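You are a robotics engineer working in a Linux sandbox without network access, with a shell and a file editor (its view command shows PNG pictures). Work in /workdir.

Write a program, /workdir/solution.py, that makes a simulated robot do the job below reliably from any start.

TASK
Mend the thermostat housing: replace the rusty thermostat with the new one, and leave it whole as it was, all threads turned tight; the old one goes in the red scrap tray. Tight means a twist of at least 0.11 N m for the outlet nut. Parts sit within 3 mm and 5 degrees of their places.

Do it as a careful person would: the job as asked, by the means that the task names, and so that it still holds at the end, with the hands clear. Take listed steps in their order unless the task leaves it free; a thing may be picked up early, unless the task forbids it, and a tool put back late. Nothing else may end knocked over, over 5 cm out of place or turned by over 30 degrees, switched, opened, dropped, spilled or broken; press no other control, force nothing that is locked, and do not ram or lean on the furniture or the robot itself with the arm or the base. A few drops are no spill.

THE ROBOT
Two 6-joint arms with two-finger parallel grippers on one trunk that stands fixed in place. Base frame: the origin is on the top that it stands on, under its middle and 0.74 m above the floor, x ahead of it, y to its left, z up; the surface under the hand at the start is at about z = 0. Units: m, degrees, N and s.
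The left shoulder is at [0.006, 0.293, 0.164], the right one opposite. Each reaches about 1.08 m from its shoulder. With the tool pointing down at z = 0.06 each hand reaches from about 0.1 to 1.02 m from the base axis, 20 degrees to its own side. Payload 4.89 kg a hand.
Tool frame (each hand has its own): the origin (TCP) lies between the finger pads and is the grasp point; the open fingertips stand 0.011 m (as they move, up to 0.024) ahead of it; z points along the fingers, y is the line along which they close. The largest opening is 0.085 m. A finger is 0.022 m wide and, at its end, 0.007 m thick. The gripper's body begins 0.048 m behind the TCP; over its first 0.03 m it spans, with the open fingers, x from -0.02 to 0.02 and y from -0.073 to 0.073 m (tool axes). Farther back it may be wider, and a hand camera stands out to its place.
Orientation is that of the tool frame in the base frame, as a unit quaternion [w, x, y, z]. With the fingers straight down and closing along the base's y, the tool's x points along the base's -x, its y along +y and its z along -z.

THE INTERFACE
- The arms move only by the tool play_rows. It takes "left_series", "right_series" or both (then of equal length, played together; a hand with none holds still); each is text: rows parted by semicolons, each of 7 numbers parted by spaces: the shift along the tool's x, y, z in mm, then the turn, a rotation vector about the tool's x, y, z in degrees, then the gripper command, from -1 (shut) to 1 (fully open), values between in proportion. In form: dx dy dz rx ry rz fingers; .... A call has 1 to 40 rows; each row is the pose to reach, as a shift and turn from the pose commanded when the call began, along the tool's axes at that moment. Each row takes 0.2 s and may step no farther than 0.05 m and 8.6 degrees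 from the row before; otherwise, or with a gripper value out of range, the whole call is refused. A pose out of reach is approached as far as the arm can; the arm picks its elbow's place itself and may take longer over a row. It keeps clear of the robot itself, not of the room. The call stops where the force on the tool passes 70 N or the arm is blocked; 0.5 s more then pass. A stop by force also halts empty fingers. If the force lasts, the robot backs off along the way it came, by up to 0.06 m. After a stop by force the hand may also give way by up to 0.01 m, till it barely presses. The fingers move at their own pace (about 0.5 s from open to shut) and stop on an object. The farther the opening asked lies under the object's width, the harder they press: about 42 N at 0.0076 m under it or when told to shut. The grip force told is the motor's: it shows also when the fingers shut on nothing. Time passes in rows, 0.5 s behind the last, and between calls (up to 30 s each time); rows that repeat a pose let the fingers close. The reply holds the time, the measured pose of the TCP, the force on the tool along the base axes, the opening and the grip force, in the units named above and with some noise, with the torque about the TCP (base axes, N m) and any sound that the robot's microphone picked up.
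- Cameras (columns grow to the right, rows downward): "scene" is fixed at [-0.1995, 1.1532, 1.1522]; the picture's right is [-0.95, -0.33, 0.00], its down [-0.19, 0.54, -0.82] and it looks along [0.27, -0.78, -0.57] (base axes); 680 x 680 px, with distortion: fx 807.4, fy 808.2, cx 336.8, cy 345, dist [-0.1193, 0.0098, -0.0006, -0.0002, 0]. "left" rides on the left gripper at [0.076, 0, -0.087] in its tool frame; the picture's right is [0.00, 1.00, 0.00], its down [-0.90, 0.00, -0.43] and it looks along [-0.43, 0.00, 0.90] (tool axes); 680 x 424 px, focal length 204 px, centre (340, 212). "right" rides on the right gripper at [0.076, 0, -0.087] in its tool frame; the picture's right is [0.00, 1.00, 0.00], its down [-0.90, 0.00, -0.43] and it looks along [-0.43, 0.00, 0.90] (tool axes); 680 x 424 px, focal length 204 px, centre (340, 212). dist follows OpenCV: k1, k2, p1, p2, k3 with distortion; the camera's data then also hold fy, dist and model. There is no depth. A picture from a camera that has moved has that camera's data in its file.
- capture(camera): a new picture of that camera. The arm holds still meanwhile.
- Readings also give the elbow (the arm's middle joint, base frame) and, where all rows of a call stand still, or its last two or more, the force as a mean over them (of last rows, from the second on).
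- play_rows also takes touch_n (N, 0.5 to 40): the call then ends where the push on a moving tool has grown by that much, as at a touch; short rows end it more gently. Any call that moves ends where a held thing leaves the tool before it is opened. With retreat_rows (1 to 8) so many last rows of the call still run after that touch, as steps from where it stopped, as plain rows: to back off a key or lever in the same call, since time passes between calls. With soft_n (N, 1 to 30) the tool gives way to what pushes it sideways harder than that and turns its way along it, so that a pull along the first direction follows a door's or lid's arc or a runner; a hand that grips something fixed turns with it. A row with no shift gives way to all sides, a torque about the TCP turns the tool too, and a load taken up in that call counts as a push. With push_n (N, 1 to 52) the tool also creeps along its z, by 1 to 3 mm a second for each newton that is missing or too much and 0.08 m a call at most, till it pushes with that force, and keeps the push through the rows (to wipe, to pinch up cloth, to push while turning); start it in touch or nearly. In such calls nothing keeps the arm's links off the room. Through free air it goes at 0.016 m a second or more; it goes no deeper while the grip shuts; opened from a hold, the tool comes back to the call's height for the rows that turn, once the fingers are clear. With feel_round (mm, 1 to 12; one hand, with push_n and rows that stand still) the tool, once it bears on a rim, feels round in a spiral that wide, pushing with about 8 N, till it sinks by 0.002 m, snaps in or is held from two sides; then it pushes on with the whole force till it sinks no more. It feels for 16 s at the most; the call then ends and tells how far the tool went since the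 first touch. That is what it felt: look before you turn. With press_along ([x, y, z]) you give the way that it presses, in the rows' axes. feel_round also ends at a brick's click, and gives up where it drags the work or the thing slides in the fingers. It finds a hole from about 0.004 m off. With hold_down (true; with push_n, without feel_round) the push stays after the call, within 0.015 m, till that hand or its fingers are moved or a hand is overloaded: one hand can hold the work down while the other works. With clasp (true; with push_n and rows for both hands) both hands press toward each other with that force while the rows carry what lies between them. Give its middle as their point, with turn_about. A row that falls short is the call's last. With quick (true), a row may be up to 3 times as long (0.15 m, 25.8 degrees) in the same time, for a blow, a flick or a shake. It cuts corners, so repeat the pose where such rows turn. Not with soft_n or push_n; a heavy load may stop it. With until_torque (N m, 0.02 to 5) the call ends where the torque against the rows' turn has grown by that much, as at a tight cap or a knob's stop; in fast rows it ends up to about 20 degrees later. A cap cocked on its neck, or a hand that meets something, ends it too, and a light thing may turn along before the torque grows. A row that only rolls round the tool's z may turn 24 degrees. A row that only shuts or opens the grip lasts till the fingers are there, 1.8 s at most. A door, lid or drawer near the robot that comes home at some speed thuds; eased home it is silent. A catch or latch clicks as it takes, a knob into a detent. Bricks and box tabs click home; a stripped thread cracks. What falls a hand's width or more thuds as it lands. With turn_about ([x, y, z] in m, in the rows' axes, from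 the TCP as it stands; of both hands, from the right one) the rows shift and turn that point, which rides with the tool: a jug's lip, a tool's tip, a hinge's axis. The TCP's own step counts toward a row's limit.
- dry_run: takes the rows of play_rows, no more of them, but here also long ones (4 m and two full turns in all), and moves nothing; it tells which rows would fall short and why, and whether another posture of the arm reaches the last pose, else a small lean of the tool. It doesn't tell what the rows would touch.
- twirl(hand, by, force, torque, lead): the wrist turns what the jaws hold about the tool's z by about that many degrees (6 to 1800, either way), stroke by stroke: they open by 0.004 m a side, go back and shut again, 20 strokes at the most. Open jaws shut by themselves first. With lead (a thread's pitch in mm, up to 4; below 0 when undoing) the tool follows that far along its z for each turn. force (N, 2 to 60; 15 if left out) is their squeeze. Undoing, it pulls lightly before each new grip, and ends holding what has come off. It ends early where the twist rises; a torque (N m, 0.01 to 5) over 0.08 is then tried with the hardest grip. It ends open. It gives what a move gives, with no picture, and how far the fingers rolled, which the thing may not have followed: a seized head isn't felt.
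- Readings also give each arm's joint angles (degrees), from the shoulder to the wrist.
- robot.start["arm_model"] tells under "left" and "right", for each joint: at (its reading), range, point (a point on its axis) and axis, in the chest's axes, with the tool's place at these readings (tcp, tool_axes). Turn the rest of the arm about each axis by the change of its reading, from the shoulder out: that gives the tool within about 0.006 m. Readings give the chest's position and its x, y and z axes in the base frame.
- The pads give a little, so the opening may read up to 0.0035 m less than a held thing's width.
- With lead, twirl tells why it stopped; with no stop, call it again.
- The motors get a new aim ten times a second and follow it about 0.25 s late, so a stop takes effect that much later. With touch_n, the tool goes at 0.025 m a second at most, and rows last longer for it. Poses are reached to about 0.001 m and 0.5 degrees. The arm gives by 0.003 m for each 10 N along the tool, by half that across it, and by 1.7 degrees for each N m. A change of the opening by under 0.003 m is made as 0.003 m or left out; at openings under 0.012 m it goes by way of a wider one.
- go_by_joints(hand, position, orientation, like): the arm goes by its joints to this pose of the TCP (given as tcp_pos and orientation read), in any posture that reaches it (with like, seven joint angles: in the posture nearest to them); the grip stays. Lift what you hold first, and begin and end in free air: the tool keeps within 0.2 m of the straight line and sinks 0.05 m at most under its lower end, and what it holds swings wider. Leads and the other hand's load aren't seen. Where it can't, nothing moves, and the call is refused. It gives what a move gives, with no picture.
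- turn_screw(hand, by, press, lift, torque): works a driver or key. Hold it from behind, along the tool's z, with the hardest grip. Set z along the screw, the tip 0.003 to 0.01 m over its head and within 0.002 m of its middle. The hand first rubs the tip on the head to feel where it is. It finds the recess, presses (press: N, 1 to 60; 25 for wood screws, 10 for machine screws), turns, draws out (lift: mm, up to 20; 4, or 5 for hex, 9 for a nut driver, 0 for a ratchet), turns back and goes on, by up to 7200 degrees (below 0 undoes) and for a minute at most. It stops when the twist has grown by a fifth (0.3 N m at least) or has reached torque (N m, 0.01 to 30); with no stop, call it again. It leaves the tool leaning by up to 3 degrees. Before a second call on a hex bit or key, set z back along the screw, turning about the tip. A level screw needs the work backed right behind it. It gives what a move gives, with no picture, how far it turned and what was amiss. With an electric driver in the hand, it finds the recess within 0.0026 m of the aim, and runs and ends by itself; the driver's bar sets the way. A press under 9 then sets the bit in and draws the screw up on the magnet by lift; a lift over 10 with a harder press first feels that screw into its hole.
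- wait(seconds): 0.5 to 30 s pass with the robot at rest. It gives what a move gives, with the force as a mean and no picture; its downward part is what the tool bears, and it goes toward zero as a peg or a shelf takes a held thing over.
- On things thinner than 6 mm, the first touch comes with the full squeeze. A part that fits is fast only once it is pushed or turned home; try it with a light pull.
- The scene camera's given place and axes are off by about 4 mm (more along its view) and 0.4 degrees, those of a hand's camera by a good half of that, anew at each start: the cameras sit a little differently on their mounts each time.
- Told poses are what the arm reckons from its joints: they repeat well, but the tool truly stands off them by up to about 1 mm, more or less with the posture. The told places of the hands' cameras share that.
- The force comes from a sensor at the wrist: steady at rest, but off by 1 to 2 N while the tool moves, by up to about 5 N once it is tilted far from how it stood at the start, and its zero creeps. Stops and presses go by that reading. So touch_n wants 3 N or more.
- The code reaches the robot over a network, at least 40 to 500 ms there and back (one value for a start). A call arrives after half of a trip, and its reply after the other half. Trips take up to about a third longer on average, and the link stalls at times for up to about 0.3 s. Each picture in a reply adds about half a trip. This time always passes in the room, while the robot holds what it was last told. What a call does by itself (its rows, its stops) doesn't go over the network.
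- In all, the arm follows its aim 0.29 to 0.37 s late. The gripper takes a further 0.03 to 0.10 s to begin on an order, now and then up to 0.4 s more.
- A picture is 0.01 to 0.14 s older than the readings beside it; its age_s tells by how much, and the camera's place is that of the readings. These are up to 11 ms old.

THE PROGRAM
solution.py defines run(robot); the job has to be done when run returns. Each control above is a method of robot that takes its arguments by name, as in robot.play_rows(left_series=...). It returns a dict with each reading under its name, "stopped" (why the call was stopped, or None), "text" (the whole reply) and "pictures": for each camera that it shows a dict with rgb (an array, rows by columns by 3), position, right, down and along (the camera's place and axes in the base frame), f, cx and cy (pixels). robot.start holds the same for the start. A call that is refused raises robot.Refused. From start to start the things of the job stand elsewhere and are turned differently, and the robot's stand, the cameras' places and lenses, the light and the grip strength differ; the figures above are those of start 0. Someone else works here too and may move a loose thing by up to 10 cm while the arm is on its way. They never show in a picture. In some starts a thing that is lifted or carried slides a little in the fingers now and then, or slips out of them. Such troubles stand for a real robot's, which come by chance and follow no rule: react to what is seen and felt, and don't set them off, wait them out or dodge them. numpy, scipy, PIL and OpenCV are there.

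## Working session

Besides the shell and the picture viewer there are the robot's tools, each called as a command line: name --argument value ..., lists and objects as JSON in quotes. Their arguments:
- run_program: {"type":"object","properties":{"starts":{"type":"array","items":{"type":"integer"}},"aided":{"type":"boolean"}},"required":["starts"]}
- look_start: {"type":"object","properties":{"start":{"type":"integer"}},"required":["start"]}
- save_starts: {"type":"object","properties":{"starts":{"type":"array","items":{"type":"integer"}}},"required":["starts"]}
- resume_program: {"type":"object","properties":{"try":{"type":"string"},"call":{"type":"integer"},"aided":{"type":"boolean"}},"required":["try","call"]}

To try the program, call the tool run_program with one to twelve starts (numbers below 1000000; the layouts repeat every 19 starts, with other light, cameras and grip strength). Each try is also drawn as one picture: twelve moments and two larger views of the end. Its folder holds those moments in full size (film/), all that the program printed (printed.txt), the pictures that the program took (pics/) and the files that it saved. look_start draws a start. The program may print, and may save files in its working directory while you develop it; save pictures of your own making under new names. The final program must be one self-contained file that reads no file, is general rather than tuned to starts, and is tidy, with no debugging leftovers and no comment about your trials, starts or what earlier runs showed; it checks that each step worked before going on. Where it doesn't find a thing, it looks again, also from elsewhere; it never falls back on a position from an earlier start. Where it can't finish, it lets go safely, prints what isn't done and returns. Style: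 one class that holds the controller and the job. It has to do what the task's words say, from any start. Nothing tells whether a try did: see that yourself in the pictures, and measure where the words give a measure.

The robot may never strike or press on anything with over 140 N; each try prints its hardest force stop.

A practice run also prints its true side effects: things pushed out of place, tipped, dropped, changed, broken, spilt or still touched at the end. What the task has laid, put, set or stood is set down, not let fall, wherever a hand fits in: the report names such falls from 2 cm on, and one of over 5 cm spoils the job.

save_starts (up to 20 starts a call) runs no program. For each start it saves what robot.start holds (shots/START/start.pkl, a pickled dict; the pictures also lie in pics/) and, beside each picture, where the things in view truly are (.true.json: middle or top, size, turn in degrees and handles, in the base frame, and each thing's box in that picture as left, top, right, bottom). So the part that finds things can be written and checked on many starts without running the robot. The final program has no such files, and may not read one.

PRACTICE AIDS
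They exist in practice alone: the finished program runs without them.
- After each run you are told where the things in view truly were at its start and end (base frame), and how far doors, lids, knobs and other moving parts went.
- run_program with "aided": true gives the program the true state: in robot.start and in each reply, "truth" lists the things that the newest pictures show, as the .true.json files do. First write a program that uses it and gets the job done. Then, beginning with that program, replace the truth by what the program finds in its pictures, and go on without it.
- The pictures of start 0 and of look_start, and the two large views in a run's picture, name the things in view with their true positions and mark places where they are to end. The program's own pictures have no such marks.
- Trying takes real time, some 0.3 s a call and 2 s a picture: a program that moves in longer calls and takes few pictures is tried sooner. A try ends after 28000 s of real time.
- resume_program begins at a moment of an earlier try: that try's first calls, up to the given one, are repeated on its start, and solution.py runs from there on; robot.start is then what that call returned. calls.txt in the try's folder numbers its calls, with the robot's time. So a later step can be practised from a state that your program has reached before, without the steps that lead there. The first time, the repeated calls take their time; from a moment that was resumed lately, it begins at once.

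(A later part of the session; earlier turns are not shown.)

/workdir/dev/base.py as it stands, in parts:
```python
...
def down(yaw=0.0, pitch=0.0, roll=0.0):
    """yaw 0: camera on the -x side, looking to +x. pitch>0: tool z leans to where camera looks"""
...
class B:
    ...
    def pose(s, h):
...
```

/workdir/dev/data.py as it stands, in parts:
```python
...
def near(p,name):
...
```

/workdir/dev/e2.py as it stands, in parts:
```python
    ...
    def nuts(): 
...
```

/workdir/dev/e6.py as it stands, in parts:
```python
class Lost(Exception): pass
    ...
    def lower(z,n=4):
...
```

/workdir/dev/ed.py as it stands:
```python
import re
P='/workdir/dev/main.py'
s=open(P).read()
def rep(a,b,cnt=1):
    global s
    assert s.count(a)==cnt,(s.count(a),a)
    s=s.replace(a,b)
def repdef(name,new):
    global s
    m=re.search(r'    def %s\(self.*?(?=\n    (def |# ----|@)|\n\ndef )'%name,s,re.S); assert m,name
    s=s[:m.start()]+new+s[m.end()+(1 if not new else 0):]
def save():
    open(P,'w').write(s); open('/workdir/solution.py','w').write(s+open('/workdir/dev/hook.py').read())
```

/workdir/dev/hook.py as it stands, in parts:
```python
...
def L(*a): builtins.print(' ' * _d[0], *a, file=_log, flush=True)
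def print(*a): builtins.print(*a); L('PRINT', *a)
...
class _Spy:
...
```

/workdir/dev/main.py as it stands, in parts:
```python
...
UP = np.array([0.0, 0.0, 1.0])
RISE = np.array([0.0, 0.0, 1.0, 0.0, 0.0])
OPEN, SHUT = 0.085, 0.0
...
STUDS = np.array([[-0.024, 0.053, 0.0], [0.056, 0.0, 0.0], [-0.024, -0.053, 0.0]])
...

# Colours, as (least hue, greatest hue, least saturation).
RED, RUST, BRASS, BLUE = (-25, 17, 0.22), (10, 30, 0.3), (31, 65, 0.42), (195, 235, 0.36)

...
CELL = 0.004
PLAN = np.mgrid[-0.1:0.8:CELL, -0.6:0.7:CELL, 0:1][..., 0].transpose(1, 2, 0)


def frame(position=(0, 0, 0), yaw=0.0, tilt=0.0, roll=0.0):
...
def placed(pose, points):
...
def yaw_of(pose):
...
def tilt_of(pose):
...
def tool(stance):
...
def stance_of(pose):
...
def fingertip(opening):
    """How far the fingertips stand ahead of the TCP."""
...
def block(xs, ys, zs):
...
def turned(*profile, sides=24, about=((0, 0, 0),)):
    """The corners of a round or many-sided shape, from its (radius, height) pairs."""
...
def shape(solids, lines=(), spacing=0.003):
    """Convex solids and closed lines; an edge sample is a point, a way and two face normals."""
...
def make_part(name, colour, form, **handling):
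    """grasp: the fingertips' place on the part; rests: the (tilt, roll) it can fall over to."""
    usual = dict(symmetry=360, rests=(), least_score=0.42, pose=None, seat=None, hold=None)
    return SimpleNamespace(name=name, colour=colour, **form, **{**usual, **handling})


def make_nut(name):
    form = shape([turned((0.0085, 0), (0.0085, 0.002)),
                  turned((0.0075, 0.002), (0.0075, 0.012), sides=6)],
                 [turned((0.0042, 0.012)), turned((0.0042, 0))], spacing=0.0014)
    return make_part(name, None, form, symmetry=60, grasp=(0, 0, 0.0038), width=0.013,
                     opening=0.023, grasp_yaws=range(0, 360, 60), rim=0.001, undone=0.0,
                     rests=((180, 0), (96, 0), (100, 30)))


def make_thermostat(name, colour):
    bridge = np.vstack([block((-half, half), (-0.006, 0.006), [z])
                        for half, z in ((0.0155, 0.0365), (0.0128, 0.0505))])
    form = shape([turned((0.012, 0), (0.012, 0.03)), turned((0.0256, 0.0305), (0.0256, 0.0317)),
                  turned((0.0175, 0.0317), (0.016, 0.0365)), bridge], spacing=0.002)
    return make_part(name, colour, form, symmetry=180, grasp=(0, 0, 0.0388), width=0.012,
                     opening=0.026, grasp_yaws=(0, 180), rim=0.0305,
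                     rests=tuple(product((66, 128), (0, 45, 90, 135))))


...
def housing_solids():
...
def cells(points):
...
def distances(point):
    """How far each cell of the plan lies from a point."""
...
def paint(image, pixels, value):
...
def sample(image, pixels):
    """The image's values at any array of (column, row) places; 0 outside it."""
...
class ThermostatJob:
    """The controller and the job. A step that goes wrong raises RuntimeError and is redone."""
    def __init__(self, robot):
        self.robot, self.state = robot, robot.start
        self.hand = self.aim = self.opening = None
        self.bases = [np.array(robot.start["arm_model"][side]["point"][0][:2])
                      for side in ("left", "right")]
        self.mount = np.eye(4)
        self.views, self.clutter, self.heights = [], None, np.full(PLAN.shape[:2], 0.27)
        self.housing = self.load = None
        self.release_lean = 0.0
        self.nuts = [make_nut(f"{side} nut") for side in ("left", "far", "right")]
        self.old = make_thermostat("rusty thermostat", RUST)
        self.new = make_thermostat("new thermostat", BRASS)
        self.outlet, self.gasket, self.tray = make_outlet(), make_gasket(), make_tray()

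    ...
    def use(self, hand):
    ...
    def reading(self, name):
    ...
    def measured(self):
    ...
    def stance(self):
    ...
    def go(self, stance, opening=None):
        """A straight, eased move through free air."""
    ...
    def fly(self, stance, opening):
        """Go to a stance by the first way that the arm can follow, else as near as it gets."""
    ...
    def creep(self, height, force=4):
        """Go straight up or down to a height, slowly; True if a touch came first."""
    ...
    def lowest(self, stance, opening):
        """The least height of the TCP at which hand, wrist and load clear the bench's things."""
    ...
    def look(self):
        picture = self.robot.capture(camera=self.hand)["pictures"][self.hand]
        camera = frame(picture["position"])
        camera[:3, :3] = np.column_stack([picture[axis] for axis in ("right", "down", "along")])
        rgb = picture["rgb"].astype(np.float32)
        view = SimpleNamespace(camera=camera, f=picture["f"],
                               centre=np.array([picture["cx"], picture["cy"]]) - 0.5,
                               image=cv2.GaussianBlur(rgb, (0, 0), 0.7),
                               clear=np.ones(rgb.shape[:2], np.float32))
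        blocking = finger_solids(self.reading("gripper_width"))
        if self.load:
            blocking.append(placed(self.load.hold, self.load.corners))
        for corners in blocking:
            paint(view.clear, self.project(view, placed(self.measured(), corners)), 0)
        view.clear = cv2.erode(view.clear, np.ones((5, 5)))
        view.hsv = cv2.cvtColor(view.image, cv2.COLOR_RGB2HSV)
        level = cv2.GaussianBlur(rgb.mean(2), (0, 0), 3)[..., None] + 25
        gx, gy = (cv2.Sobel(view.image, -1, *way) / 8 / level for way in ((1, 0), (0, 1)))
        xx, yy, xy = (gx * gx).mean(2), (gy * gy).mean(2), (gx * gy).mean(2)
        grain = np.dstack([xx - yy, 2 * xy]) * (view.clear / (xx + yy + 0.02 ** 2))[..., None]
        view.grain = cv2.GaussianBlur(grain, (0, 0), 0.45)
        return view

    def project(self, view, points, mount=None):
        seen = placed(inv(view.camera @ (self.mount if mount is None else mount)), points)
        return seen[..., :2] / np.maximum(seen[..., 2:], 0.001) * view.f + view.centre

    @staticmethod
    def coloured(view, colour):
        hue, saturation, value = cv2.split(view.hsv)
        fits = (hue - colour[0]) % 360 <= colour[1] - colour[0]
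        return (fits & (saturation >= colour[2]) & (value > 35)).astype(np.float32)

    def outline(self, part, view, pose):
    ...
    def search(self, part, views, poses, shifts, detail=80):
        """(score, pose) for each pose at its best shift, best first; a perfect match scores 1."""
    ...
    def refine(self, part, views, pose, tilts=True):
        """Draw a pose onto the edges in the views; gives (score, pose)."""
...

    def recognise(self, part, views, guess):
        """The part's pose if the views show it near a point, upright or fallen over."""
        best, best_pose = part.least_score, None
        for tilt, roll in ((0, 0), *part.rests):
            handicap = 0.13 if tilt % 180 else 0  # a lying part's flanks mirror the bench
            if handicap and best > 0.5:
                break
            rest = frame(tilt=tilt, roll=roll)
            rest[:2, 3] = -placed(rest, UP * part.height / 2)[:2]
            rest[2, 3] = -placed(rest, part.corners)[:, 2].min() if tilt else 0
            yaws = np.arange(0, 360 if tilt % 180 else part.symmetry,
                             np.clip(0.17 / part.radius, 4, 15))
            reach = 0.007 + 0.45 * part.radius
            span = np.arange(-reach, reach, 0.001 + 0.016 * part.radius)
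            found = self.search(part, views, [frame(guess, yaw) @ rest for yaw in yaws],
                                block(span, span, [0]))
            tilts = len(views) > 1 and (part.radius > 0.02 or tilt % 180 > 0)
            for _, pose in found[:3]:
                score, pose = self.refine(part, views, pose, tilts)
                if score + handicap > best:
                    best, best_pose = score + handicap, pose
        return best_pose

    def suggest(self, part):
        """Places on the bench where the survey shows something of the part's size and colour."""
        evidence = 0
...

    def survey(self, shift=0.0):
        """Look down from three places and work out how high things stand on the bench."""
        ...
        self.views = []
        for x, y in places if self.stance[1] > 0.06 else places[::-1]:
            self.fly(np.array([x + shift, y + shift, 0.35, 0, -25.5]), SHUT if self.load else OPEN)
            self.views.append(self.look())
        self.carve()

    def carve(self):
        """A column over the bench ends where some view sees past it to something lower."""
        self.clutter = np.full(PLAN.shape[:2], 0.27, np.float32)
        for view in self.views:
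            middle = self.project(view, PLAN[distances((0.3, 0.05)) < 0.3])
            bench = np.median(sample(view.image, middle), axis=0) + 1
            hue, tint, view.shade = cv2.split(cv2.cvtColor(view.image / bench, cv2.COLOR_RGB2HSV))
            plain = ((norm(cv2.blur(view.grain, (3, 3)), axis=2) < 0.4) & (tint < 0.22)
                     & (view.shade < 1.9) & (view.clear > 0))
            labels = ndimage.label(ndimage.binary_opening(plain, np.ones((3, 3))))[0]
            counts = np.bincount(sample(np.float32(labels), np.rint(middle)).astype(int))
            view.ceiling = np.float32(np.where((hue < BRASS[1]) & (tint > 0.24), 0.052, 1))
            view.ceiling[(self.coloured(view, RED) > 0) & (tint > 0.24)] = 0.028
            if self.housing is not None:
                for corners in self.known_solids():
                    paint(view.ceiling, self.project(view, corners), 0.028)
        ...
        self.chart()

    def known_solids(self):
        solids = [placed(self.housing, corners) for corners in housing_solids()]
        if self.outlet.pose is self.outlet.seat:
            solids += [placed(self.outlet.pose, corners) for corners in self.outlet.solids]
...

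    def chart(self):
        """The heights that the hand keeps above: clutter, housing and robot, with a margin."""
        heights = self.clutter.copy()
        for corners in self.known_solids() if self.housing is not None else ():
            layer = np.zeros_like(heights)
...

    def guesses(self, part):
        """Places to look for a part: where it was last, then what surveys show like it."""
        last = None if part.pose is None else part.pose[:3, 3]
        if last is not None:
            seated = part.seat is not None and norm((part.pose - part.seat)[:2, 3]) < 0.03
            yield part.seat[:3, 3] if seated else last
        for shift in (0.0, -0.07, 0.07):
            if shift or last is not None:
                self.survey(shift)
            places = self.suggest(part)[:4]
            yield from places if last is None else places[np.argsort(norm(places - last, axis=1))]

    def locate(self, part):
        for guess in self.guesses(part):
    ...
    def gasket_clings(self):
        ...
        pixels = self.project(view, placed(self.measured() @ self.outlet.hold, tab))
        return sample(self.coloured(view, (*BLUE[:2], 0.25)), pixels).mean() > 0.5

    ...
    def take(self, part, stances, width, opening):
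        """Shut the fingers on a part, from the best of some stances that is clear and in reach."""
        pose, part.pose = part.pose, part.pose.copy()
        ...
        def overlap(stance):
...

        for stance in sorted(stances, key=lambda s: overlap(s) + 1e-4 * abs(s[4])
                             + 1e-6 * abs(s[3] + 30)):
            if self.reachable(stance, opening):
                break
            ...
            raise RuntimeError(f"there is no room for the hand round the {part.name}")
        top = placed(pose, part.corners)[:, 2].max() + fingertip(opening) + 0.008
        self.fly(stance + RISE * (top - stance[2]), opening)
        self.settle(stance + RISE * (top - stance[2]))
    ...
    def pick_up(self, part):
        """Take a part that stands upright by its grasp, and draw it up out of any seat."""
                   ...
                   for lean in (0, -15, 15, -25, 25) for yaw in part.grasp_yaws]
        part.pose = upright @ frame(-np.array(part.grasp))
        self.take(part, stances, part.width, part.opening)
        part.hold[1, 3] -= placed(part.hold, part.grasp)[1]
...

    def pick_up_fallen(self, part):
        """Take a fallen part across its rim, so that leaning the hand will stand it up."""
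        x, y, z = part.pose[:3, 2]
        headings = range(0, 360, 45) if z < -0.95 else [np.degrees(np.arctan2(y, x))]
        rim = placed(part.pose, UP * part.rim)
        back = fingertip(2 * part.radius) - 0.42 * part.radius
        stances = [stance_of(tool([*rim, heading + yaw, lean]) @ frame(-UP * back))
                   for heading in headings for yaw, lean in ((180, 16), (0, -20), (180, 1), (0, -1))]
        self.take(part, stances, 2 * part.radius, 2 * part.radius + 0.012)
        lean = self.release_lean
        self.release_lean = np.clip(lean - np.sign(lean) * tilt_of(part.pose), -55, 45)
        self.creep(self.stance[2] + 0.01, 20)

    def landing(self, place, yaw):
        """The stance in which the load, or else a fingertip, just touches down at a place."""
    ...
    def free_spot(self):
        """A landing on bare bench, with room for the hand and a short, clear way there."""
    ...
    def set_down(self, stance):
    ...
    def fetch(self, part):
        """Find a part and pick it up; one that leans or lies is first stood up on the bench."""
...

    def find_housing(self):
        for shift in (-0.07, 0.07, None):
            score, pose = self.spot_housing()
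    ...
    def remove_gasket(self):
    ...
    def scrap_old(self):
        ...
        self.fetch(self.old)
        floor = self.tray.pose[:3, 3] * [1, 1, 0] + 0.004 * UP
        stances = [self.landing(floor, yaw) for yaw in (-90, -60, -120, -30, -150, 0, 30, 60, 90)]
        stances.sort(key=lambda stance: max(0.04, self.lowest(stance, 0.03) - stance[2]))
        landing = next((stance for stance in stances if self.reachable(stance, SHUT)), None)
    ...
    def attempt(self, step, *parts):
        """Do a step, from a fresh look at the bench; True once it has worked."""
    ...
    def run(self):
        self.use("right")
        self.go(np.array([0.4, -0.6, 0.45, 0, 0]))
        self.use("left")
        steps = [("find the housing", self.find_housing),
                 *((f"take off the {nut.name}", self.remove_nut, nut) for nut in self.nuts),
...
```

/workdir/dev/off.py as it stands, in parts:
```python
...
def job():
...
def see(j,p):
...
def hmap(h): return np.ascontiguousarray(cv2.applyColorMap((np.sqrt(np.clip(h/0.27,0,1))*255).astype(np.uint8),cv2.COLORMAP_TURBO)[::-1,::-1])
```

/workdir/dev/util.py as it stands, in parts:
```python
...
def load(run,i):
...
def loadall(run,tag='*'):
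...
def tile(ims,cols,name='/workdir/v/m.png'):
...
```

```bash
cd /workdir/dev && cat > t9.py <<'E'
from off import *
runs=sorted(os.path.basename(d) for d in glob.glob('../runs/01[45]_*'))
ims=[]
for r in runs:
    j=job(); V=[see(j,load(r,i)) for i in range(3)]
    b=np.mean([np.median(sample(v.image,j.project(v,PLAN[distances((0.3,0.05))<0.3])),axis=0) for v in V],0)
    for p in loadall(r,'attempt'):
        if not p['load'] or p['load'][0]!='outlet': continue
        j.mount=p['mount']; v=see(j,p); T=j.measured()@p['load'][1]
        def col(P): return np.median(sample(v.image,j.project(v,placed(T,P))),axis=0)
        flat=col(block(np.linspace(-0.052,-0.043,5),np.linspace(-0.008,0.008,5),[0.003])); lip=col(block([-0.0585],np.linspace(-0.008,0.008,5),[0.006,0.01,0.014]))
        side=col(block(np.linspace(-0.055,-0.046,5),[-0.025,-0.02,0.02,0.025],[0.003]))
        def hs(c): h=cv2.cvtColor(np.float32([[c]]),cv2.COLOR_RGB2HSV)[0,0]; return '%3.0f %.2f'%(h[0],h[1])
        print(r,'bench',b.round(),'flat',flat.round(),hs(flat),'| wb',hs(flat/b),'| side',hs(flat/side),'| lip wb',hs(lip/b),'| side wb',hs(side/b))
E
python t9.py
```

```text
014_start19 bench [76. 78. 84.] flat [127. 147. 188.] 220 0.33 | wb 218 0.25 | side 219 0.25 | lip wb 215 0.29 | side wb 159 0.01
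014_start19 bench [76. 78. 84.] flat [120. 137. 175.] 221 0.31 | wb 219 0.24 | side 219 0.23 | lip wb 215 0.29 | side wb 211 0.01
014_start32 bench [78. 78. 81.] flat [119. 135. 167.] 220 0.29 | wb 218 0.27 | side 219 0.27 | lip wb 214 0.34 | side wb  68 0.00
014_start32 bench [78. 78. 81.] flat [118. 133. 165.] 221 0.28 | wb 219 0.26 | side 220 0.26 | lip wb 218 0.31 | side wb 148 0.01
014_start37 bench [77. 72. 71.] flat [108. 117. 148.] 227 0.27 | wb 220 0.33 | side 221 0.30 | lip wb 217 0.36 | side wb 212 0.04
015_start20 bench [81. 81. 82.] flat [120. 137. 173.] 221 0.31 | wb 219 0.30 | side 219 0.30 | lip wb 217 0.33 | side wb 113 0.00
015_start20 bench [81. 81. 82.] flat [105. 119. 154.] 223 0.32 | wb 221 0.32 | side 222 0.32 | lip wb 216 0.32 | side wb 112 0.01
015_start21 bench [83. 82. 84.] flat [133. 148. 179.] 220 0.26 | wb 216 0.25 | side 217 0.23 | lip wb 217 0.31 | side wb 207 0.02
015_start21 bench [83. 82. 84.] flat [128. 142. 174.] 221 0.27 | wb 218 0.25 | side 218 0.24 | lip wb 217 0.28 | side wb 208 0.02
015_start22 bench [70. 77. 84.] flat [101. 123. 163.] 219 0.38 | wb 221 0.26 | side 221 0.27 | lip wb 216 0.28 | side wb  10 0.00
015_start23 bench [87. 88. 91.] flat [117. 146. 198.] 219 0.41 | wb 217 0.38 | side 218 0.33 | lip wb 215 0.41 | side wb 202 0.08
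015_start23 bench [87. 88. 91.] flat [112. 133. 182.] 222 0.39 | wb 220 0.36 | side 223 0.32 | lip wb 215 0.40 | side wb 197 0.07
015_start24 bench [83. 74. 71.] flat [126. 128. 148.] 236 0.15 | wb 219 0.27 | side 220 0.26 | lip wb 219 0.32 | side wb 193 0.02
015_start25 bench [73. 70. 73.] flat [ 98. 110. 145.] 225 0.32 | wb 218 0.32 | side 218 0.32 | lip wb 215 0.38 | side wb 202 0.01
015_start25 bench [73. 70. 73.] flat [114. 126. 167.] 226 0.32 | wb 220 0.32 | side 220 0.32 | lip wb 214 0.39 | side wb 178 0.01
015_start26 bench [79. 79. 82.] flat [119. 135. 172.] 223 0.31 | wb 219 0.28 | side 221 0.27 | lip wb 216 0.31 | side wb 131 0.01
015_start26 bench [79. 79. 82.] flat [127. 142. 182.] 224 0.30 | wb 221 0.27 | side 222 0.27 | lip wb 215 0.33 | side wb  94 0.01
015_start27 bench [71. 70. 74.] flat [119. 135. 172.] 223 0.30 | wb 219 0.28 | side 220 0.26 | lip wb 217 0.35 | side wb 181 0.01
015_start27 bench [71. 70. 74.] flat [116. 131. 168.] 223 0.31 | wb 219 0.28 | side 220 0.26 | lip wb 217 0.28 | side wb 191 0.02
015_start28 bench [67. 66. 70.] flat [115. 128. 160.] 222 0.29 | wb 217 0.26 | side 218 0.24 | lip wb 216 0.33 | side wb 200 0.02
015_start28 bench [67. 66. 70.] flat [110. 123. 153.] 222 0.28 | wb 217 0.25 | side 218 0.24 | lip wb 216 0.35 | side wb 181 0.01
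015_start29 bench [84. 76. 79.] flat [116. 121. 155.] 232 0.25 | wb 219 0.30 | side 220 0.31 | lip wb 216 0.32 | side wb  67 0.02
015_start32 bench [71. 71. 73.] flat [117. 133. 167.] 221 0.30 | wb 219 0.27 | side 220 0.27 | lip wb 216 0.30 | side wb 141 0.01
015_start32 bench [71. 71. 73.] flat [112. 127. 158.] 220 0.29 | wb 218 0.27 | side 219 0.26 | lip wb 216 0.34 | side wb 173 0.01
015_start37 bench [76. 70. 69.] flat [100. 110. 139.] 224 0.28 | wb 218 0.35 | side 220 0.32 | lip wb 212 0.31 | side wb 187 0.04
015_start37 bench [76. 70. 69.] flat [102. 112. 141.] 224 0.27 | wb 218 0.34 | side 218 0.32 | lip wb 215 0.39 | side wb 211 0.03
```

```bash
cd /workdir/dev && cat > t10.py <<'E'
from off import *
runs=sorted(os.path.basename(d) for d in glob.glob('../runs/01[45]_*'))
for r in runs:
    j=job(); S=loadall(r,'survey'); V=[see(j,p) for p in S[:3]]
    b=np.mean([np.median(sample(v.image,j.project(v,PLAN[distances((0.3,0.05))<0.3])),axis=0) for v in V],0)
    out=r[4:]
    for name,rad,dz in (('red scrap tray',0.04,-0.008),('new thermostat',0.02,0.006),('rusty thermostat',0.018,0.006),('thermostat stand',0.012,0.017)):
        H=[]
        for p in S[18:21]:
            t=near(p,name)
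            if t is None: continue
            j.mount=p['mount']; v=see(j,p)
            H.append(sample(cv2.cvtColor(v.image/b,cv2.COLOR_RGB2HSV),np.rint(j.project(v,t['centre']+turned((rad,dz),(rad*.7,dz),(rad*.4,dz))))))
        if not H: out+=' |'+' '*30; continue
        H=np.vstack(H); H[:,0]=(H[:,0]+180)%360-180
        out+=' | %s h%3.0f %3.0f %3.0f s%.2f %.2f %.2f'%(name[:3],*np.percentile(H[:,0],[15,50,85]),*np.percentile(H[:,1],[15,50,85]))
    print(out)
E
python t10.py
```

```text
start19 |                               | new h 43  45  49 s0.44 0.53 0.61 |                               | the h 39  40  40 s0.32 0.32 0.33
start32 | red h  8  12  22 s0.30 0.41 0.47 | new h 43  45  47 s0.55 0.62 0.73 | rus h 19  21  22 s0.43 0.46 0.49 | the h 39  39  40 s0.33 0.33 0.33
start37 |                               | new h 45  47  48 s0.50 0.60 0.67 | rus h 20  21  23 s0.40 0.43 0.48 | the h 43  44  45 s0.26 0.26 0.27
start20 | red h  7  11  21 s0.30 0.39 0.45 | new h 42  45  47 s0.52 0.63 0.73 | rus h 18  20  21 s0.42 0.45 0.47 | the h 39  39  40 s0.30 0.30 0.30
start21 | red h  7  10  20 s0.32 0.40 0.44 | new h 42  43  95 s0.04 0.56 0.73 | rus h 18  20  21 s0.42 0.44 0.48 | the h 40  41  41 s0.28 0.28 0.28
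start22 | red h  4   6   7 s0.41 0.44 0.50 | new h 39  45  49 s0.35 0.59 0.70 | rus h 16  21  23 s0.09 0.45 0.51 | the h 37  38  38 s0.33 0.33 0.33
start23 | red h  3  10  20 s0.38 0.41 0.45 | new h 40  45  48 s0.48 0.57 0.69 | rus h 19  20  21 s0.38 0.44 0.49 | the h 44  45  46 s0.26 0.26 0.26
start24 | red h  7   8   9 s0.23 0.29 0.33 | new h 43  45  48 s0.50 0.63 0.73 | rus h 20  21  23 s0.40 0.44 0.49 | the h 40  41  41 s0.30 0.31 0.31
start25 | red h  6  12  20 s0.42 0.44 0.48 | new h  0  44  46 s0.00 0.57 0.67 | rus h 19  20  21 s0.43 0.48 0.54 | the h 40  41  41 s0.31 0.32 0.32
start26 | red h  7  13  20 s0.32 0.38 0.46 | new h 41  43  61 s0.10 0.62 0.73 | rus h 18  20  21 s0.44 0.51 0.55 | the h 39  39  40 s0.31 0.32 0.32
start27 | red h  7  11  21 s0.32 0.42 0.46 | new h 43  46  47 s0.52 0.59 0.72 | rus h 19  21  21 s0.44 0.46 0.51 | the h 40  40  41 s0.32 0.32 0.32
start28 | red h  6   9  20 s0.43 0.50 0.54 | new h 44  46  47 s0.50 0.60 0.70 | rus h 20  20  21 s0.40 0.43 0.48 | the h 40  40  41 s0.31 0.32 0.32
start29 | red h  6  10  21 s0.42 0.46 0.50 | new h 42  44  51 s0.46 0.59 0.69 | rus h 19  20  21 s0.39 0.42 0.45 | the h 42  42  43 s0.29 0.30 0.30
start32 | red h  8  12  21 s0.32 0.41 0.45 | new h 43  45  47 s0.56 0.63 0.74 | rus h 20  21  22 s0.43 0.46 0.49 | the h 39  39  39 s0.33 0.33 0.33
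start37 |                               | new h 44  47  49 s0.48 0.59 0.70 | rus h 19  21  23 s0.38 0.43 0.49 | the h 43  44  45 s0.25 0.26 0.26
```

```bash
cd /workdir/dev && python - <<'E'
from ed import *
rep('''# Colours, as (least hue, greatest hue, least saturation).
RED, RUST, BRASS, BLUE = (-25, 17, 0.22), (10, 30, 0.3), (31, 65, 0.42), (195, 235, 0.36)''','''# Colours against the grey bench, as (least hue, greatest hue, least saturation).
RED, RUST, BRASS, BLUE = (-15, 15, 0.18), (15, 29, 0.3), (34, 58, 0.42), (205, 235, 0.16)''')
rep('''        self.mount = np.eye(4)
        self.views, self.clutter, self.heights = [], None, np.full(PLAN.shape[:2], 0.27)
''','''        self.mount, self.bench_colour = np.eye(4), None
        self.views, self.first_views, self.close_views = [], [], []
        self.clutter, self.heights = None, np.full(PLAN.shape[:2], 0.27)
''')
rep('''        view.hsv = cv2.cvtColor(view.image, cv2.COLOR_RGB2HSV)
''','')
rep('''    @staticmethod
    def coloured(view, colour):
        hue, saturation, value = cv2.split(view.hsv)
        fits = (hue - colour[0]) % 360 <= colour[1] - colour[0]
        return (fits & (saturation >= colour[2]) & (value > 35)).astype(np.float32)
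''','''    def hsv(self, view):
        return cv2.split(cv2.cvtColor(view.image / self.bench_colour, cv2.COLOR_RGB2HSV))

    def coloured(self, view, colour):
        hue, saturation, value = self.hsv(view)
        fits = (hue - colour[0]) % 360 <= colour[1] - colour[0]
        return np.float32(fits & (saturation >= colour[2]) & (value > 0.45))

    def ceiling(self, view):
        """For each pixel, the greatest height of what it shows: 0 for the bench, 1 if unknown."""
        hue, tint, shade = self.hsv(view)
        plain = (norm(cv2.blur(view.grain, (3, 3)), axis=2) < 0.4) & (tint < 0.22) & (shade < 1.9)
        labels = ndimage.label(ndimage.binary_opening(plain * view.clear, np.ones((3, 3))))[0]
        seen = sample(np.float32(labels), np.rint(self.project(view, MIDDLE)))
        ceiling = np.float32(np.where((hue < BRASS[1]) & (tint > 0.24), 0.052, 1))
        ceiling[(self.coloured(view, RED) > 0) & (tint > 0.24)] = 0.028
        for corners in self.known_solids():
            paint(ceiling, self.project(view, corners), 0.028)
        ceiling[view.clear == 0] = 1
        ceiling[labels == 1 + np.argmax(np.bincount(seen.astype(int), minlength=2)[1:])] = 0
        return ceiling
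''')
rep('''PLAN = np.mgrid[-0.1:0.8:CELL, -0.6:0.7:CELL, 0:1][..., 0].transpose(1, 2, 0)
''','''PLAN = np.mgrid[-0.1:0.8:CELL, -0.6:0.7:CELL, 0:1][..., 0].transpose(1, 2, 0)
MIDDLE = PLAN[norm(PLAN - (0.3, 0.05, 0), axis=2) < 0.3]
''')
repdef('carve','''    def carve(self):
        """A column over the bench ends where some view sees past it to something lower."""
        self.clutter = np.full(PLAN.shape[:2], 0.27, np.float32)
        for view in self.views:
            headroom = 1 - self.ceiling(view)
            for height in np.r_[0:0.06:0.006, 0.06:0.27:0.015]:
                tall = self.clutter > height
                pixels = np.rint(self.project(view, PLAN[tall] + UP * height))
                free = 1 - sample(headroom, pixels) <= height
                self.clutter[tall] = np.where(free, height, self.clutter[tall])
        self.chart()
''')
rep('''            self.views.append(self.look())
        self.carve()
''','''            self.views.append(self.look())
        bench = np.vstack([sample(view.image, self.project(view, MIDDLE)) for view in self.views])
        self.bench_colour = np.median(bench, axis=0) + 1
        self.first_views = self.first_views or self.views
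        self.carve()
''')
rep('''        solids = [placed(self.housing, corners) for corners in housing_solids()]
''','''        if self.housing is None:
            return []
        solids = [placed(self.housing, corners) for corners in housing_solids()]
''')
rep("for corners in self.known_solids() if self.housing is not None else ():","for corners in self.known_solids():")
repdef('suggest','''    def blobs(self, part, views):
        """For each cell of the plan, how much some view shows a blob like the part there."""
        evidence, sigma = 0, (0.55 * part.radius + 0.004) / CELL
        for view in views:
            if part.colour:
                likeness, height = self.coloured(view, part.colour), part.height / 2
            else:
                likeness, height = (self.ceiling(view) > 0.1) & (self.hsv(view)[2] > 0.8), 0.008
            seen = sample(likeness * view.clear, self.project(view, PLAN + UP * height))
            xx, xy, yy = (ndimage.gaussian_filter(seen, sigma, order) * sigma ** 2
                          for order in ((2, 0), (1, 1), (0, 2)))
            evidence = evidence + np.maximum(0, -(xx + yy) / 2 - np.hypot((xx - yy) / 2, xy))
        return evidence

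    def suggest(self, part):
        """Places on the bench where the part may be, the likeliest first."""
        evidence = self.blobs(part, self.views)
        peaks = (evidence == ndimage.maximum_filter(evidence, 7)) & (evidence > 0.1)
        return PLAN[peaks][np.argsort(-evidence[peaks])]
''')
rep("self.coloured(view, (*BLUE[:2], 0.25))","self.coloured(view, BLUE)")
save()
E
cat >> off.py <<'E'
def setup(r,ids):
    j=job(); P=[load(r,i) for i in ids]; j.mount=P[0]['mount']; j.housing=P[0]['housing']
    j.first_views=[see(j,load(r,i)) for i in range(3)]
    if j.housing is not None:
        j.outlet.seat=j.housing@frame(UP*0.068); t=near(P[1],'water outlet') or near(P[0],'water outlet')
        if t and abs(t['centre'][2]-0.109)<0.01: j.outlet.pose=j.outlet.seat
        for n,s in zip(j.nuts,STUDS): n.pose=n.seat=j.housing@frame(s+UP*0.08)
    j.views=[see(j,p) for p in P]
    j.bench_colour=np.median(np.vstack([sample(v.image,j.project(v,MIDDLE)) for v in j.views]),axis=0)+1
    j.carve(); return j
E
python - <<'E'
from off import *
r='015_start20'; j=setup(r,(71,72,73)); n=j.nuts[0]
C=[see(j,load(r,i)) for i in (68,69,70)]
def sh(e): 
    im=hmap((e/0.4)**2*0.27); 
    for P in ((0.255,0.077),(0.22,0.008),(0.445,0.264)):
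        a,b=cells(np.array(P)); cv2.circle(im,(int(im.shape[1]-1-b),int(im.shape[0]-1-a)),6,(255,255,255),1); print(e[a-2:a+3,b-2:b+3].max().round(2),end=' ')
    print(); return cv2.resize(im,None,fx=2,fy=2)
E=[j.blobs(n,V) for V in (j.views,j.first_views,C)]
tile([sh(e) for e in E]+[cv2.resize(hmap(j.heights),None,fx=2,fy=2)]+[cv2.cvtColor(np.uint8(np.sqrt(j.ceiling(v))*255),cv2.COLOR_GRAY2BGR)[::-1,::-1] for v in (j.views[2],C[1])],2)
E
```

```text
0.36 0.75 0.86 
0.07 0.0 0.0 
0.4 0.49 0.0 
```

View /workdir/v/m.png

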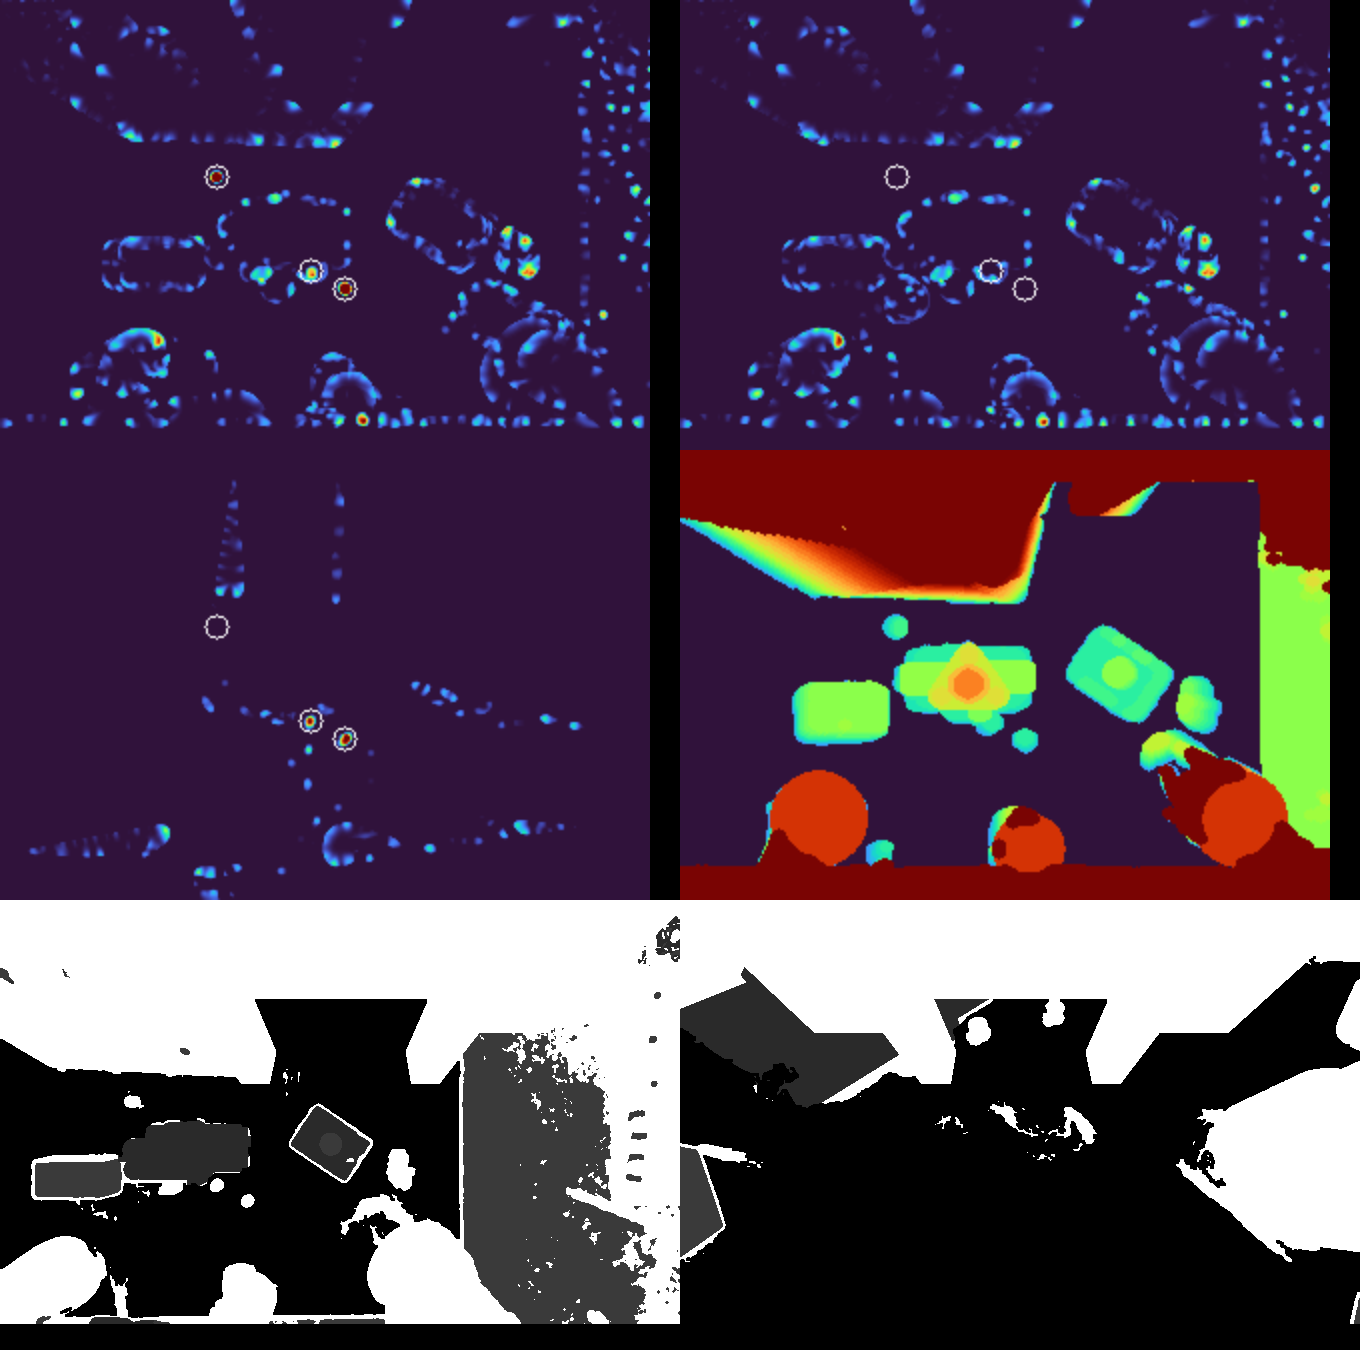

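```bash
cd /workdir/dev && python - <<'E'
from ed import *
repdef('suggest','''    def suggest(self, part, views):
        """Places on the bench where the views show something like the part, likeliest first."""
        evidence = self.blobs(part, views)
        possible = self.clutter < part.height + 2 * part.radius + 0.06
        if part.colour is None:  # bare metal counts only where there was none at first
            evidence -= ndimage.maximum_filter(self.blobs(part, self.first_views), 3)
            for nut in self.nuts:
                possible &= (distances(nut.pose[:, 3]) > 0.012) | (nut is part)
        peaks = possible & (evidence == ndimage.maximum_filter(evidence, 7)) & (evidence > 0.1)
        if part.pose is not None:
            evidence /= 1 + (distances(part.pose[:, 3]) / 0.2) ** 2
        return PLAN[peaks][np.argsort(-evidence[peaks])]
''')
repdef('guesses','''    def guesses(self, part):
        """Places to look for a part: where it was last, then what surveys show like it."""
        nearby = []
        if part.pose is not None:
            seated = part.seat is not None and norm((part.pose - part.seat)[:2, 3]) < 0.03
            yield part.seat[:3, 3] if seated else part.pose[:3, 3] * [1, 1, 0]
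            nearby = self.close_views
            self.survey()
        for shift in (None, (-0.15, -0.07), (0.05, 0.09)):
            if shift:
                self.survey(shift)
            yield from self.suggest(part, self.views + nearby)[:4]
''')
rep('def survey(self, shift=0.0):','def survey(self, shift=(0, 0)):')
rep('''        for x, y in places if self.stance[1] > 0.06 else places[::-1]:
            self.fly(np.array([x + shift, y + shift, 0.35, 0, -25.5]), SHUT if self.load else OPEN)''','''        for place in places if self.stance[1] > 0.06 else places[::-1]:
            self.fly(np.r_[np.add(place, shift), 0.35, 0, -25.5], SHUT if self.load else OPEN)''')
rep('for shift in (-0.07, 0.07, None):','for shift in (*SHIFTS, None):')
rep('for shift in (None, (-0.15, -0.07), (0.05, 0.09)):','for shift in (None, *SHIFTS):')
rep('''MIDDLE = PLAN''','''SHIFTS = (-0.15, -0.07), (0.05, 0.09)
MIDDLE = PLAN''')
rep('''        views = []
        for yaw in sorted((50''','''        views = self.close_views = []
        for yaw in sorted((50''')
rep('''                if score + handicap > best:
''','''                resting = abs(placed(pose, part.corners)[:, 2].min() - guess[2] - 0.002) < 0.004
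                if score + handicap > best and (resting or not tilt):
''')
rep('''        top = placed(pose, part.corners)[:, 2].max() + fingertip(opening) + 0.008
''','''        top = max(placed(pose, part.corners)[:, 2].max() + fingertip(opening) + 0.008,
                  self.lowest(stance, opening))
''')
repdef('pick_up_fallen','''    def pick_up_fallen(self, part):
        """Take a fallen part across a round section, so that leaning the hand will raise it."""
        x, y, z = part.pose[:3, 2]
        headings = range(0, 360, 45) if z < -0.95 else [np.degrees(np.arctan2(y, x))]
        radius, height = part.sections[int(z < 0)]
        back = frame(UP * (0.42 * radius - fingertip(2 * radius)))
        stances = [stance_of(tool([*placed(part.pose, UP * height), heading + yaw, lean]) @ back)
                   for heading in headings
                   for yaw, lean in ((180, 16), (0, -20), (180, 1), (0, -1))]
        self.take(part, stances, 2 * radius, 2 * radius + 0.012)
        lean = self.release_lean
        self.release_lean = np.clip(lean - np.sign(lean) * tilt_of(part.pose), -55, 45)
        self.creep(self.stance[2] + 0.01, 20)
''')
rep('''        for stance in sorted(stances, key=lambda s: overlap(s) + 1e-4 * abs(s[4])
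                             + 1e-6 * abs(s[3] + 30)):
''','''        for stance in sorted(stances, key=overlap):
''')
rep('''        part.pose = upright @ frame(-np.array(part.grasp))
''','''        stances.sort(key=lambda stance: abs(stance[4]) + 0.01 * abs(stance[3] + 30))
        part.pose = upright @ frame(-np.array(part.grasp))
''')
rep('"""Shut the fingers on a part, from the best of some stances that is clear and in reach."""','"""Shut the fingers on a part, from the first of the stances that is clear and in reach."""')
rep('''grasp_yaws=range(0, 360, 60), rim=0.001, undone=0.0,
                     rests=((180, 0), (96, 0), (100, 30)))''','''grasp_yaws=range(0, 360, 60), undone=0.0,
                     rests=((180, 0), (96, 0), (100, 30)), sections=[(0.0085, 0.001)] * 2)''')
rep('''grasp_yaws=(0, 180), rim=0.0305,
                     rests=tuple(product((66, 128), (0, 45, 90, 135))))''','''grasp_yaws=(0, 180),
                     rests=tuple(product((66, 126), (0, 45, 90, 135))),
                     sections=[(0.0256, 0.0305), (0.012, 0.014)])''')
rep('''    """grasp: the fingertips' place on the part; rests: the (tilt, roll) it can fall over to."""''','''    """A part's handling: grasp is the fingertips' place on it, rests are the (tilt, roll) that it
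    can fall over to, sections the (radius, height) to take it by when it lies top up or top down.
    """''')
rep('''        floor = self.tray.pose[:3, 3] * [1, 1, 0] + 0.004 * UP
        stances = [self.landing(floor, yaw) for yaw in (-90, -60, -120, -30, -150, 0, 30, 60, 90)]
''','''        floor = frame([*self.tray.pose[:2, 3], 0.004], yaw_of(self.tray.pose))
        stances = [self.landing(place, yaw)
                   for place in placed(floor, block((0, -0.035, 0.035), (0, -0.018, 0.018), [0]))
                   for yaw in (-90, -45, -135, 0, 45, 90)]
''')
rep('''        self.use("right")
        self.go(np.array([0.4, -0.6, 0.45, 0, 0]))
        self.use("left")
''','''        self.park_right_arm()
''')
rep('''    def find_housing(self):''','''    def park_right_arm(self):
        """Swing the idle arm round to the back, which takes its shoulder out of the way too."""
        self.use("right")
        pivot = frame([*self.bases[1], 0])
        swing = pivot @ frame(yaw=(-160 - self.reading("joint angles")[0]) / 4) @ inv(pivot)
        try:
            self.go(self.stance + RISE * (0.45 - self.stance[2]))
            for _ in range(4):
                self.go(stance_of(swing @ self.aim))
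        except RuntimeError as trouble:
            print(f"Trouble: {trouble}")
        self.use("left")

    def find_housing(self):''')
save()
E
grep -n "gasket" main.py
```

```text
148:def make_gasket():
152:    return make_part("gasket", BLUE, form, grasp=(-0.057, 0, 0.006), width=0.003, opening=0.016,
227:        self.outlet, self.gasket, self.tray = make_outlet(), make_gasket(), make_tray()
647:    def gasket_clings(self):
648:        """Whether the gasket's blue tab shows under the outlet in the hand."""
939:        self.outlet.seat, self.gasket.seat = pose, pose.copy()
943:        for part in (self.outlet, self.gasket, self.old, *self.nuts):
963:        if not self.gasket.loose and not self.gasket_clings():
964:            self.gasket.loose, self.gasket.pose = True, source
967:    def remove_gasket(self):
968:        self.fetch(self.gasket)
996:        if self.gasket.loose and self.gasket.pose is not self.gasket.seat:
997:            self.fetch(self.gasket)
998:            self.insert(self.gasket, 0.022)
1001:        if not self.gasket.loose and not self.gasket_clings():
1002:            self.gasket.loose, self.gasket.pose = True, self.outlet.pose
1003:            raise RuntimeError("the gasket has come off the outlet")
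1048:                 ("take off the gasket", self.remove_gasket),
1051:                 ("put the gasket and the outlet back", self.fit_outlet),
1053:        while steps and ((steps[0][1] == self.remove_gasket and not self.gasket.loose)
```

```bash
cd /workdir/dev && python - <<'E'
from ed import *
repdef('remove_gasket','''    def remove_gasket(self):
        """The gasket tends to cling to the outlet; if it has stayed behind, it is lifted off."""
        if self.gasket.loose:
            self.locate(self.gasket)
            if self.gasket.pose[2, 3] > 0.03:
                self.pick_up(self.gasket)
                self.set_down(self.free_spot())
''')
rep('''        while steps and ((steps[0][1] == self.remove_gasket and not self.gasket.loose)
                         or self.attempt(*steps[0][1:])):''','''        while steps and self.attempt(*steps[0][1:]):''')
repdef('recognise','''    def recognise(self, part, views, guess):
        """The part's pose if the views show it near a point: upright, perched or fallen over."""
        best, best_pose = part.least_score, None
        lifts = np.arange(0, 0.03 if guess[2] > 0.03 else 0.001, 0.004)
        reach = 0.007 + 0.45 * part.radius
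        span = np.arange(-reach, reach, 0.001 + 0.016 * part.radius)
        for lift, (tilt, roll) in [*product(lifts, [(0, 0)]), *product([0], part.rests)]:
            handicap = 0.13 if tilt % 180 else 0  # a lying part's flanks mirror the bench
            if best > 0.5 and (handicap or lift > 0.01):
                continue
            rest = frame(tilt=tilt, roll=roll)
            rest[:2, 3] = -placed(rest, UP * part.height / 2)[:2]
            rest[2, 3] = -placed(rest, part.corners)[:, 2].min() if tilt else lift
            yaws = np.arange(0, 360 if handicap else part.symmetry,
                             np.clip(0.17 / part.radius, 4, 15))
            found = self.search(part, views, [frame(guess, yaw) @ rest for yaw in yaws],
                                block(span, span, [0]))
            tilts = len(views) > 1 and (part.radius > 0.02 or handicap > 0)
            for _, pose in found[:3]:
                score, pose = self.refine(part, views, pose, tilts)
                resting = abs(placed(pose, part.corners)[:, 2].min() - guess[2] - 0.002) < 0.004
                if score + handicap > best and (resting or not tilt):
                    best, best_pose = score + handicap, pose
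        return best_pose
''')
save()
E
cat > h_drop.py <<'E'

_rng = None; _st = dict(load=None, left=None, done=set(), step=None)
P_DROP = dict(nut=0.5, thermostat=0.6, outlet=0.6, gasket=0)
_att = ThermostatJob.attempt
def _attempt(self, step, *parts):
    global _rng
    if _rng is None: _rng = np.random.default_rng(int(self.robot.start['pictures']['scene']['rgb'].sum()))
    _st['step'] = (step.__name__, *[p.name for p in parts])
    return _att(self, step, *parts)
ThermostatJob.attempt = _attempt
_pr = _Spy.play_rows
def _play_rows(s, **k):
    j = s.job
    if j.load is not _st['load']:
        _st['load'] = j.load; _st['left'] = None
        if j.load and _st['step'] not in _st['done']:
            _st['done'].add(_st['step'])
            if _rng.random() < P_DROP[j.load.name.split()[-1]]: _st['left'] = int(_rng.integers(3, 40 if 'nut' in j.load.name else 55))
    if _st['left'] is not None and 'push_n' not in k:
        rows = k['left_series'].split('; ')
        if _st['left'] < len(rows):
            n = _st['left']; _st['left'] = None
            g = '%.3f' % (2 * (j.reading('gripper_width') + 0.006) / OPEN - 1)
            def wg(row, g): return row.rsplit(' ', 1)[0] + ' ' + g
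            nxt = rows[min(n + 1, len(rows) - 1)]
            rows = rows[:n][-30:] + [wg(rows[n], g), wg(nxt, g), wg(nxt, g), wg(nxt, g), nxt, nxt, nxt]
            L('INJECT drop', j.load.name, 'row', n)
            r = _pr(s, left_series='; '.join(rows))
            if r['left_gripper_width'] < 0.004: r['stopped'] = 'the held thing left the tool; the commanded pose is now the measured one'
            else: r['stopped'] = 'injected slide; the commanded pose is now the measured one'
            return r
        _st['left'] -= len(rows)
    return _pr(s, **k)
_Spy.play_rows = _play_rows
E
cat main.py hook.py h_drop.py > ../solution.py; python - <<'E'
from off import *
r='015_start20'; j=setup(r,(71,72,73)); n=j.nuts[0]
for q,P in zip(j.nuts,((0.172,0.104,0),(0.444,0.264,0),(0.22,0.008,0))): q.pose=frame(P)
C=[see(j,load(r,i)) for i in (68,69,70)]
print(j.suggest(n,j.views+C)[:5],j.suggest(n,j.views)[:5])
for part,ids,g in ((j.outlet,(62,63,64),[0.3299,0.1202,0.068]),(j.outlet,(58,59,60),[0.54,-0.2,0]),(j.new,(52,53,54),[0.3299,0.1202,0.037]),(n,(68,69,70),[0.172,0.104,0])):
    V=[see(j,load(r,i)) for i in ids]; t=time.time(); p=j.recognise(part,V,np.array(g)); print(part.name,None if p is None else (p[:3,3],yaw_of(p)),time.time()-t)
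E
```

```text
[[ 0.256  0.076  0.   ]
 [ 0.196  0.08   0.   ]
 [ 0.056  0.064  0.   ]
 [ 0.272  0.168  0.   ]
 [ 0.004 -0.16   0.   ]] [[ 0.256  0.076  0.   ]
 [ 0.232 -0.292  0.   ]]
outlet (array([0.3305, 0.1199, 0.0679]), np.float64(-0.19537374542281327)) 4.990893602371216
outlet (array([ 0.5404, -0.2   ,  0.0003]), np.float64(14.938480957633374)) 1.7130346298217773
new thermostat (array([0.3305, 0.1195, 0.0359]), np.float64(90.33752934926383)) 1.2884409427642822
left nut None 0.672508955001831
```

```bash
cd /workdir/dev && cat >> h_drop.py <<'E'
_fit_new = ThermostatJob.fit_new
def fit_new(self):
    if 'topple' not in _st['done']:
        _st['done'].add('topple'); u = _rng.random()
        if u < 0.7:
            _st['done'].add(_st['step']); L('INJECT topple', u)
            self.fetch(self.new); self.release_lean = -50; self.set_down(self.free_spot()); self.survey()
            if u < 0.4:
                self.locate(self.new); p = self.new; x, y, z = p.pose[:3, 2]; h = np.degrees(np.arctan2(y, x))
                self.take(p, [stance_of(tool([*placed(p.pose, UP * 0.0305), h + yaw, lean]) @ frame(UP * (0.0107 - fingertip(0.051)))) for yaw, lean in ((0, 5), (180, -15))], 0.0512, 0.063)
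                self.release_lean = -50 if self.release_lean > 0 else 40
                self.set_down(self.free_spot()); self.survey()
            self.new.pose = None; L('INJECT topple done')
    return _fit_new(self)
ThermostatJob.fit_new = fit_new
E
cat main.py hook.py h_drop.py > ../solution.py
```

```text
(no output)
```

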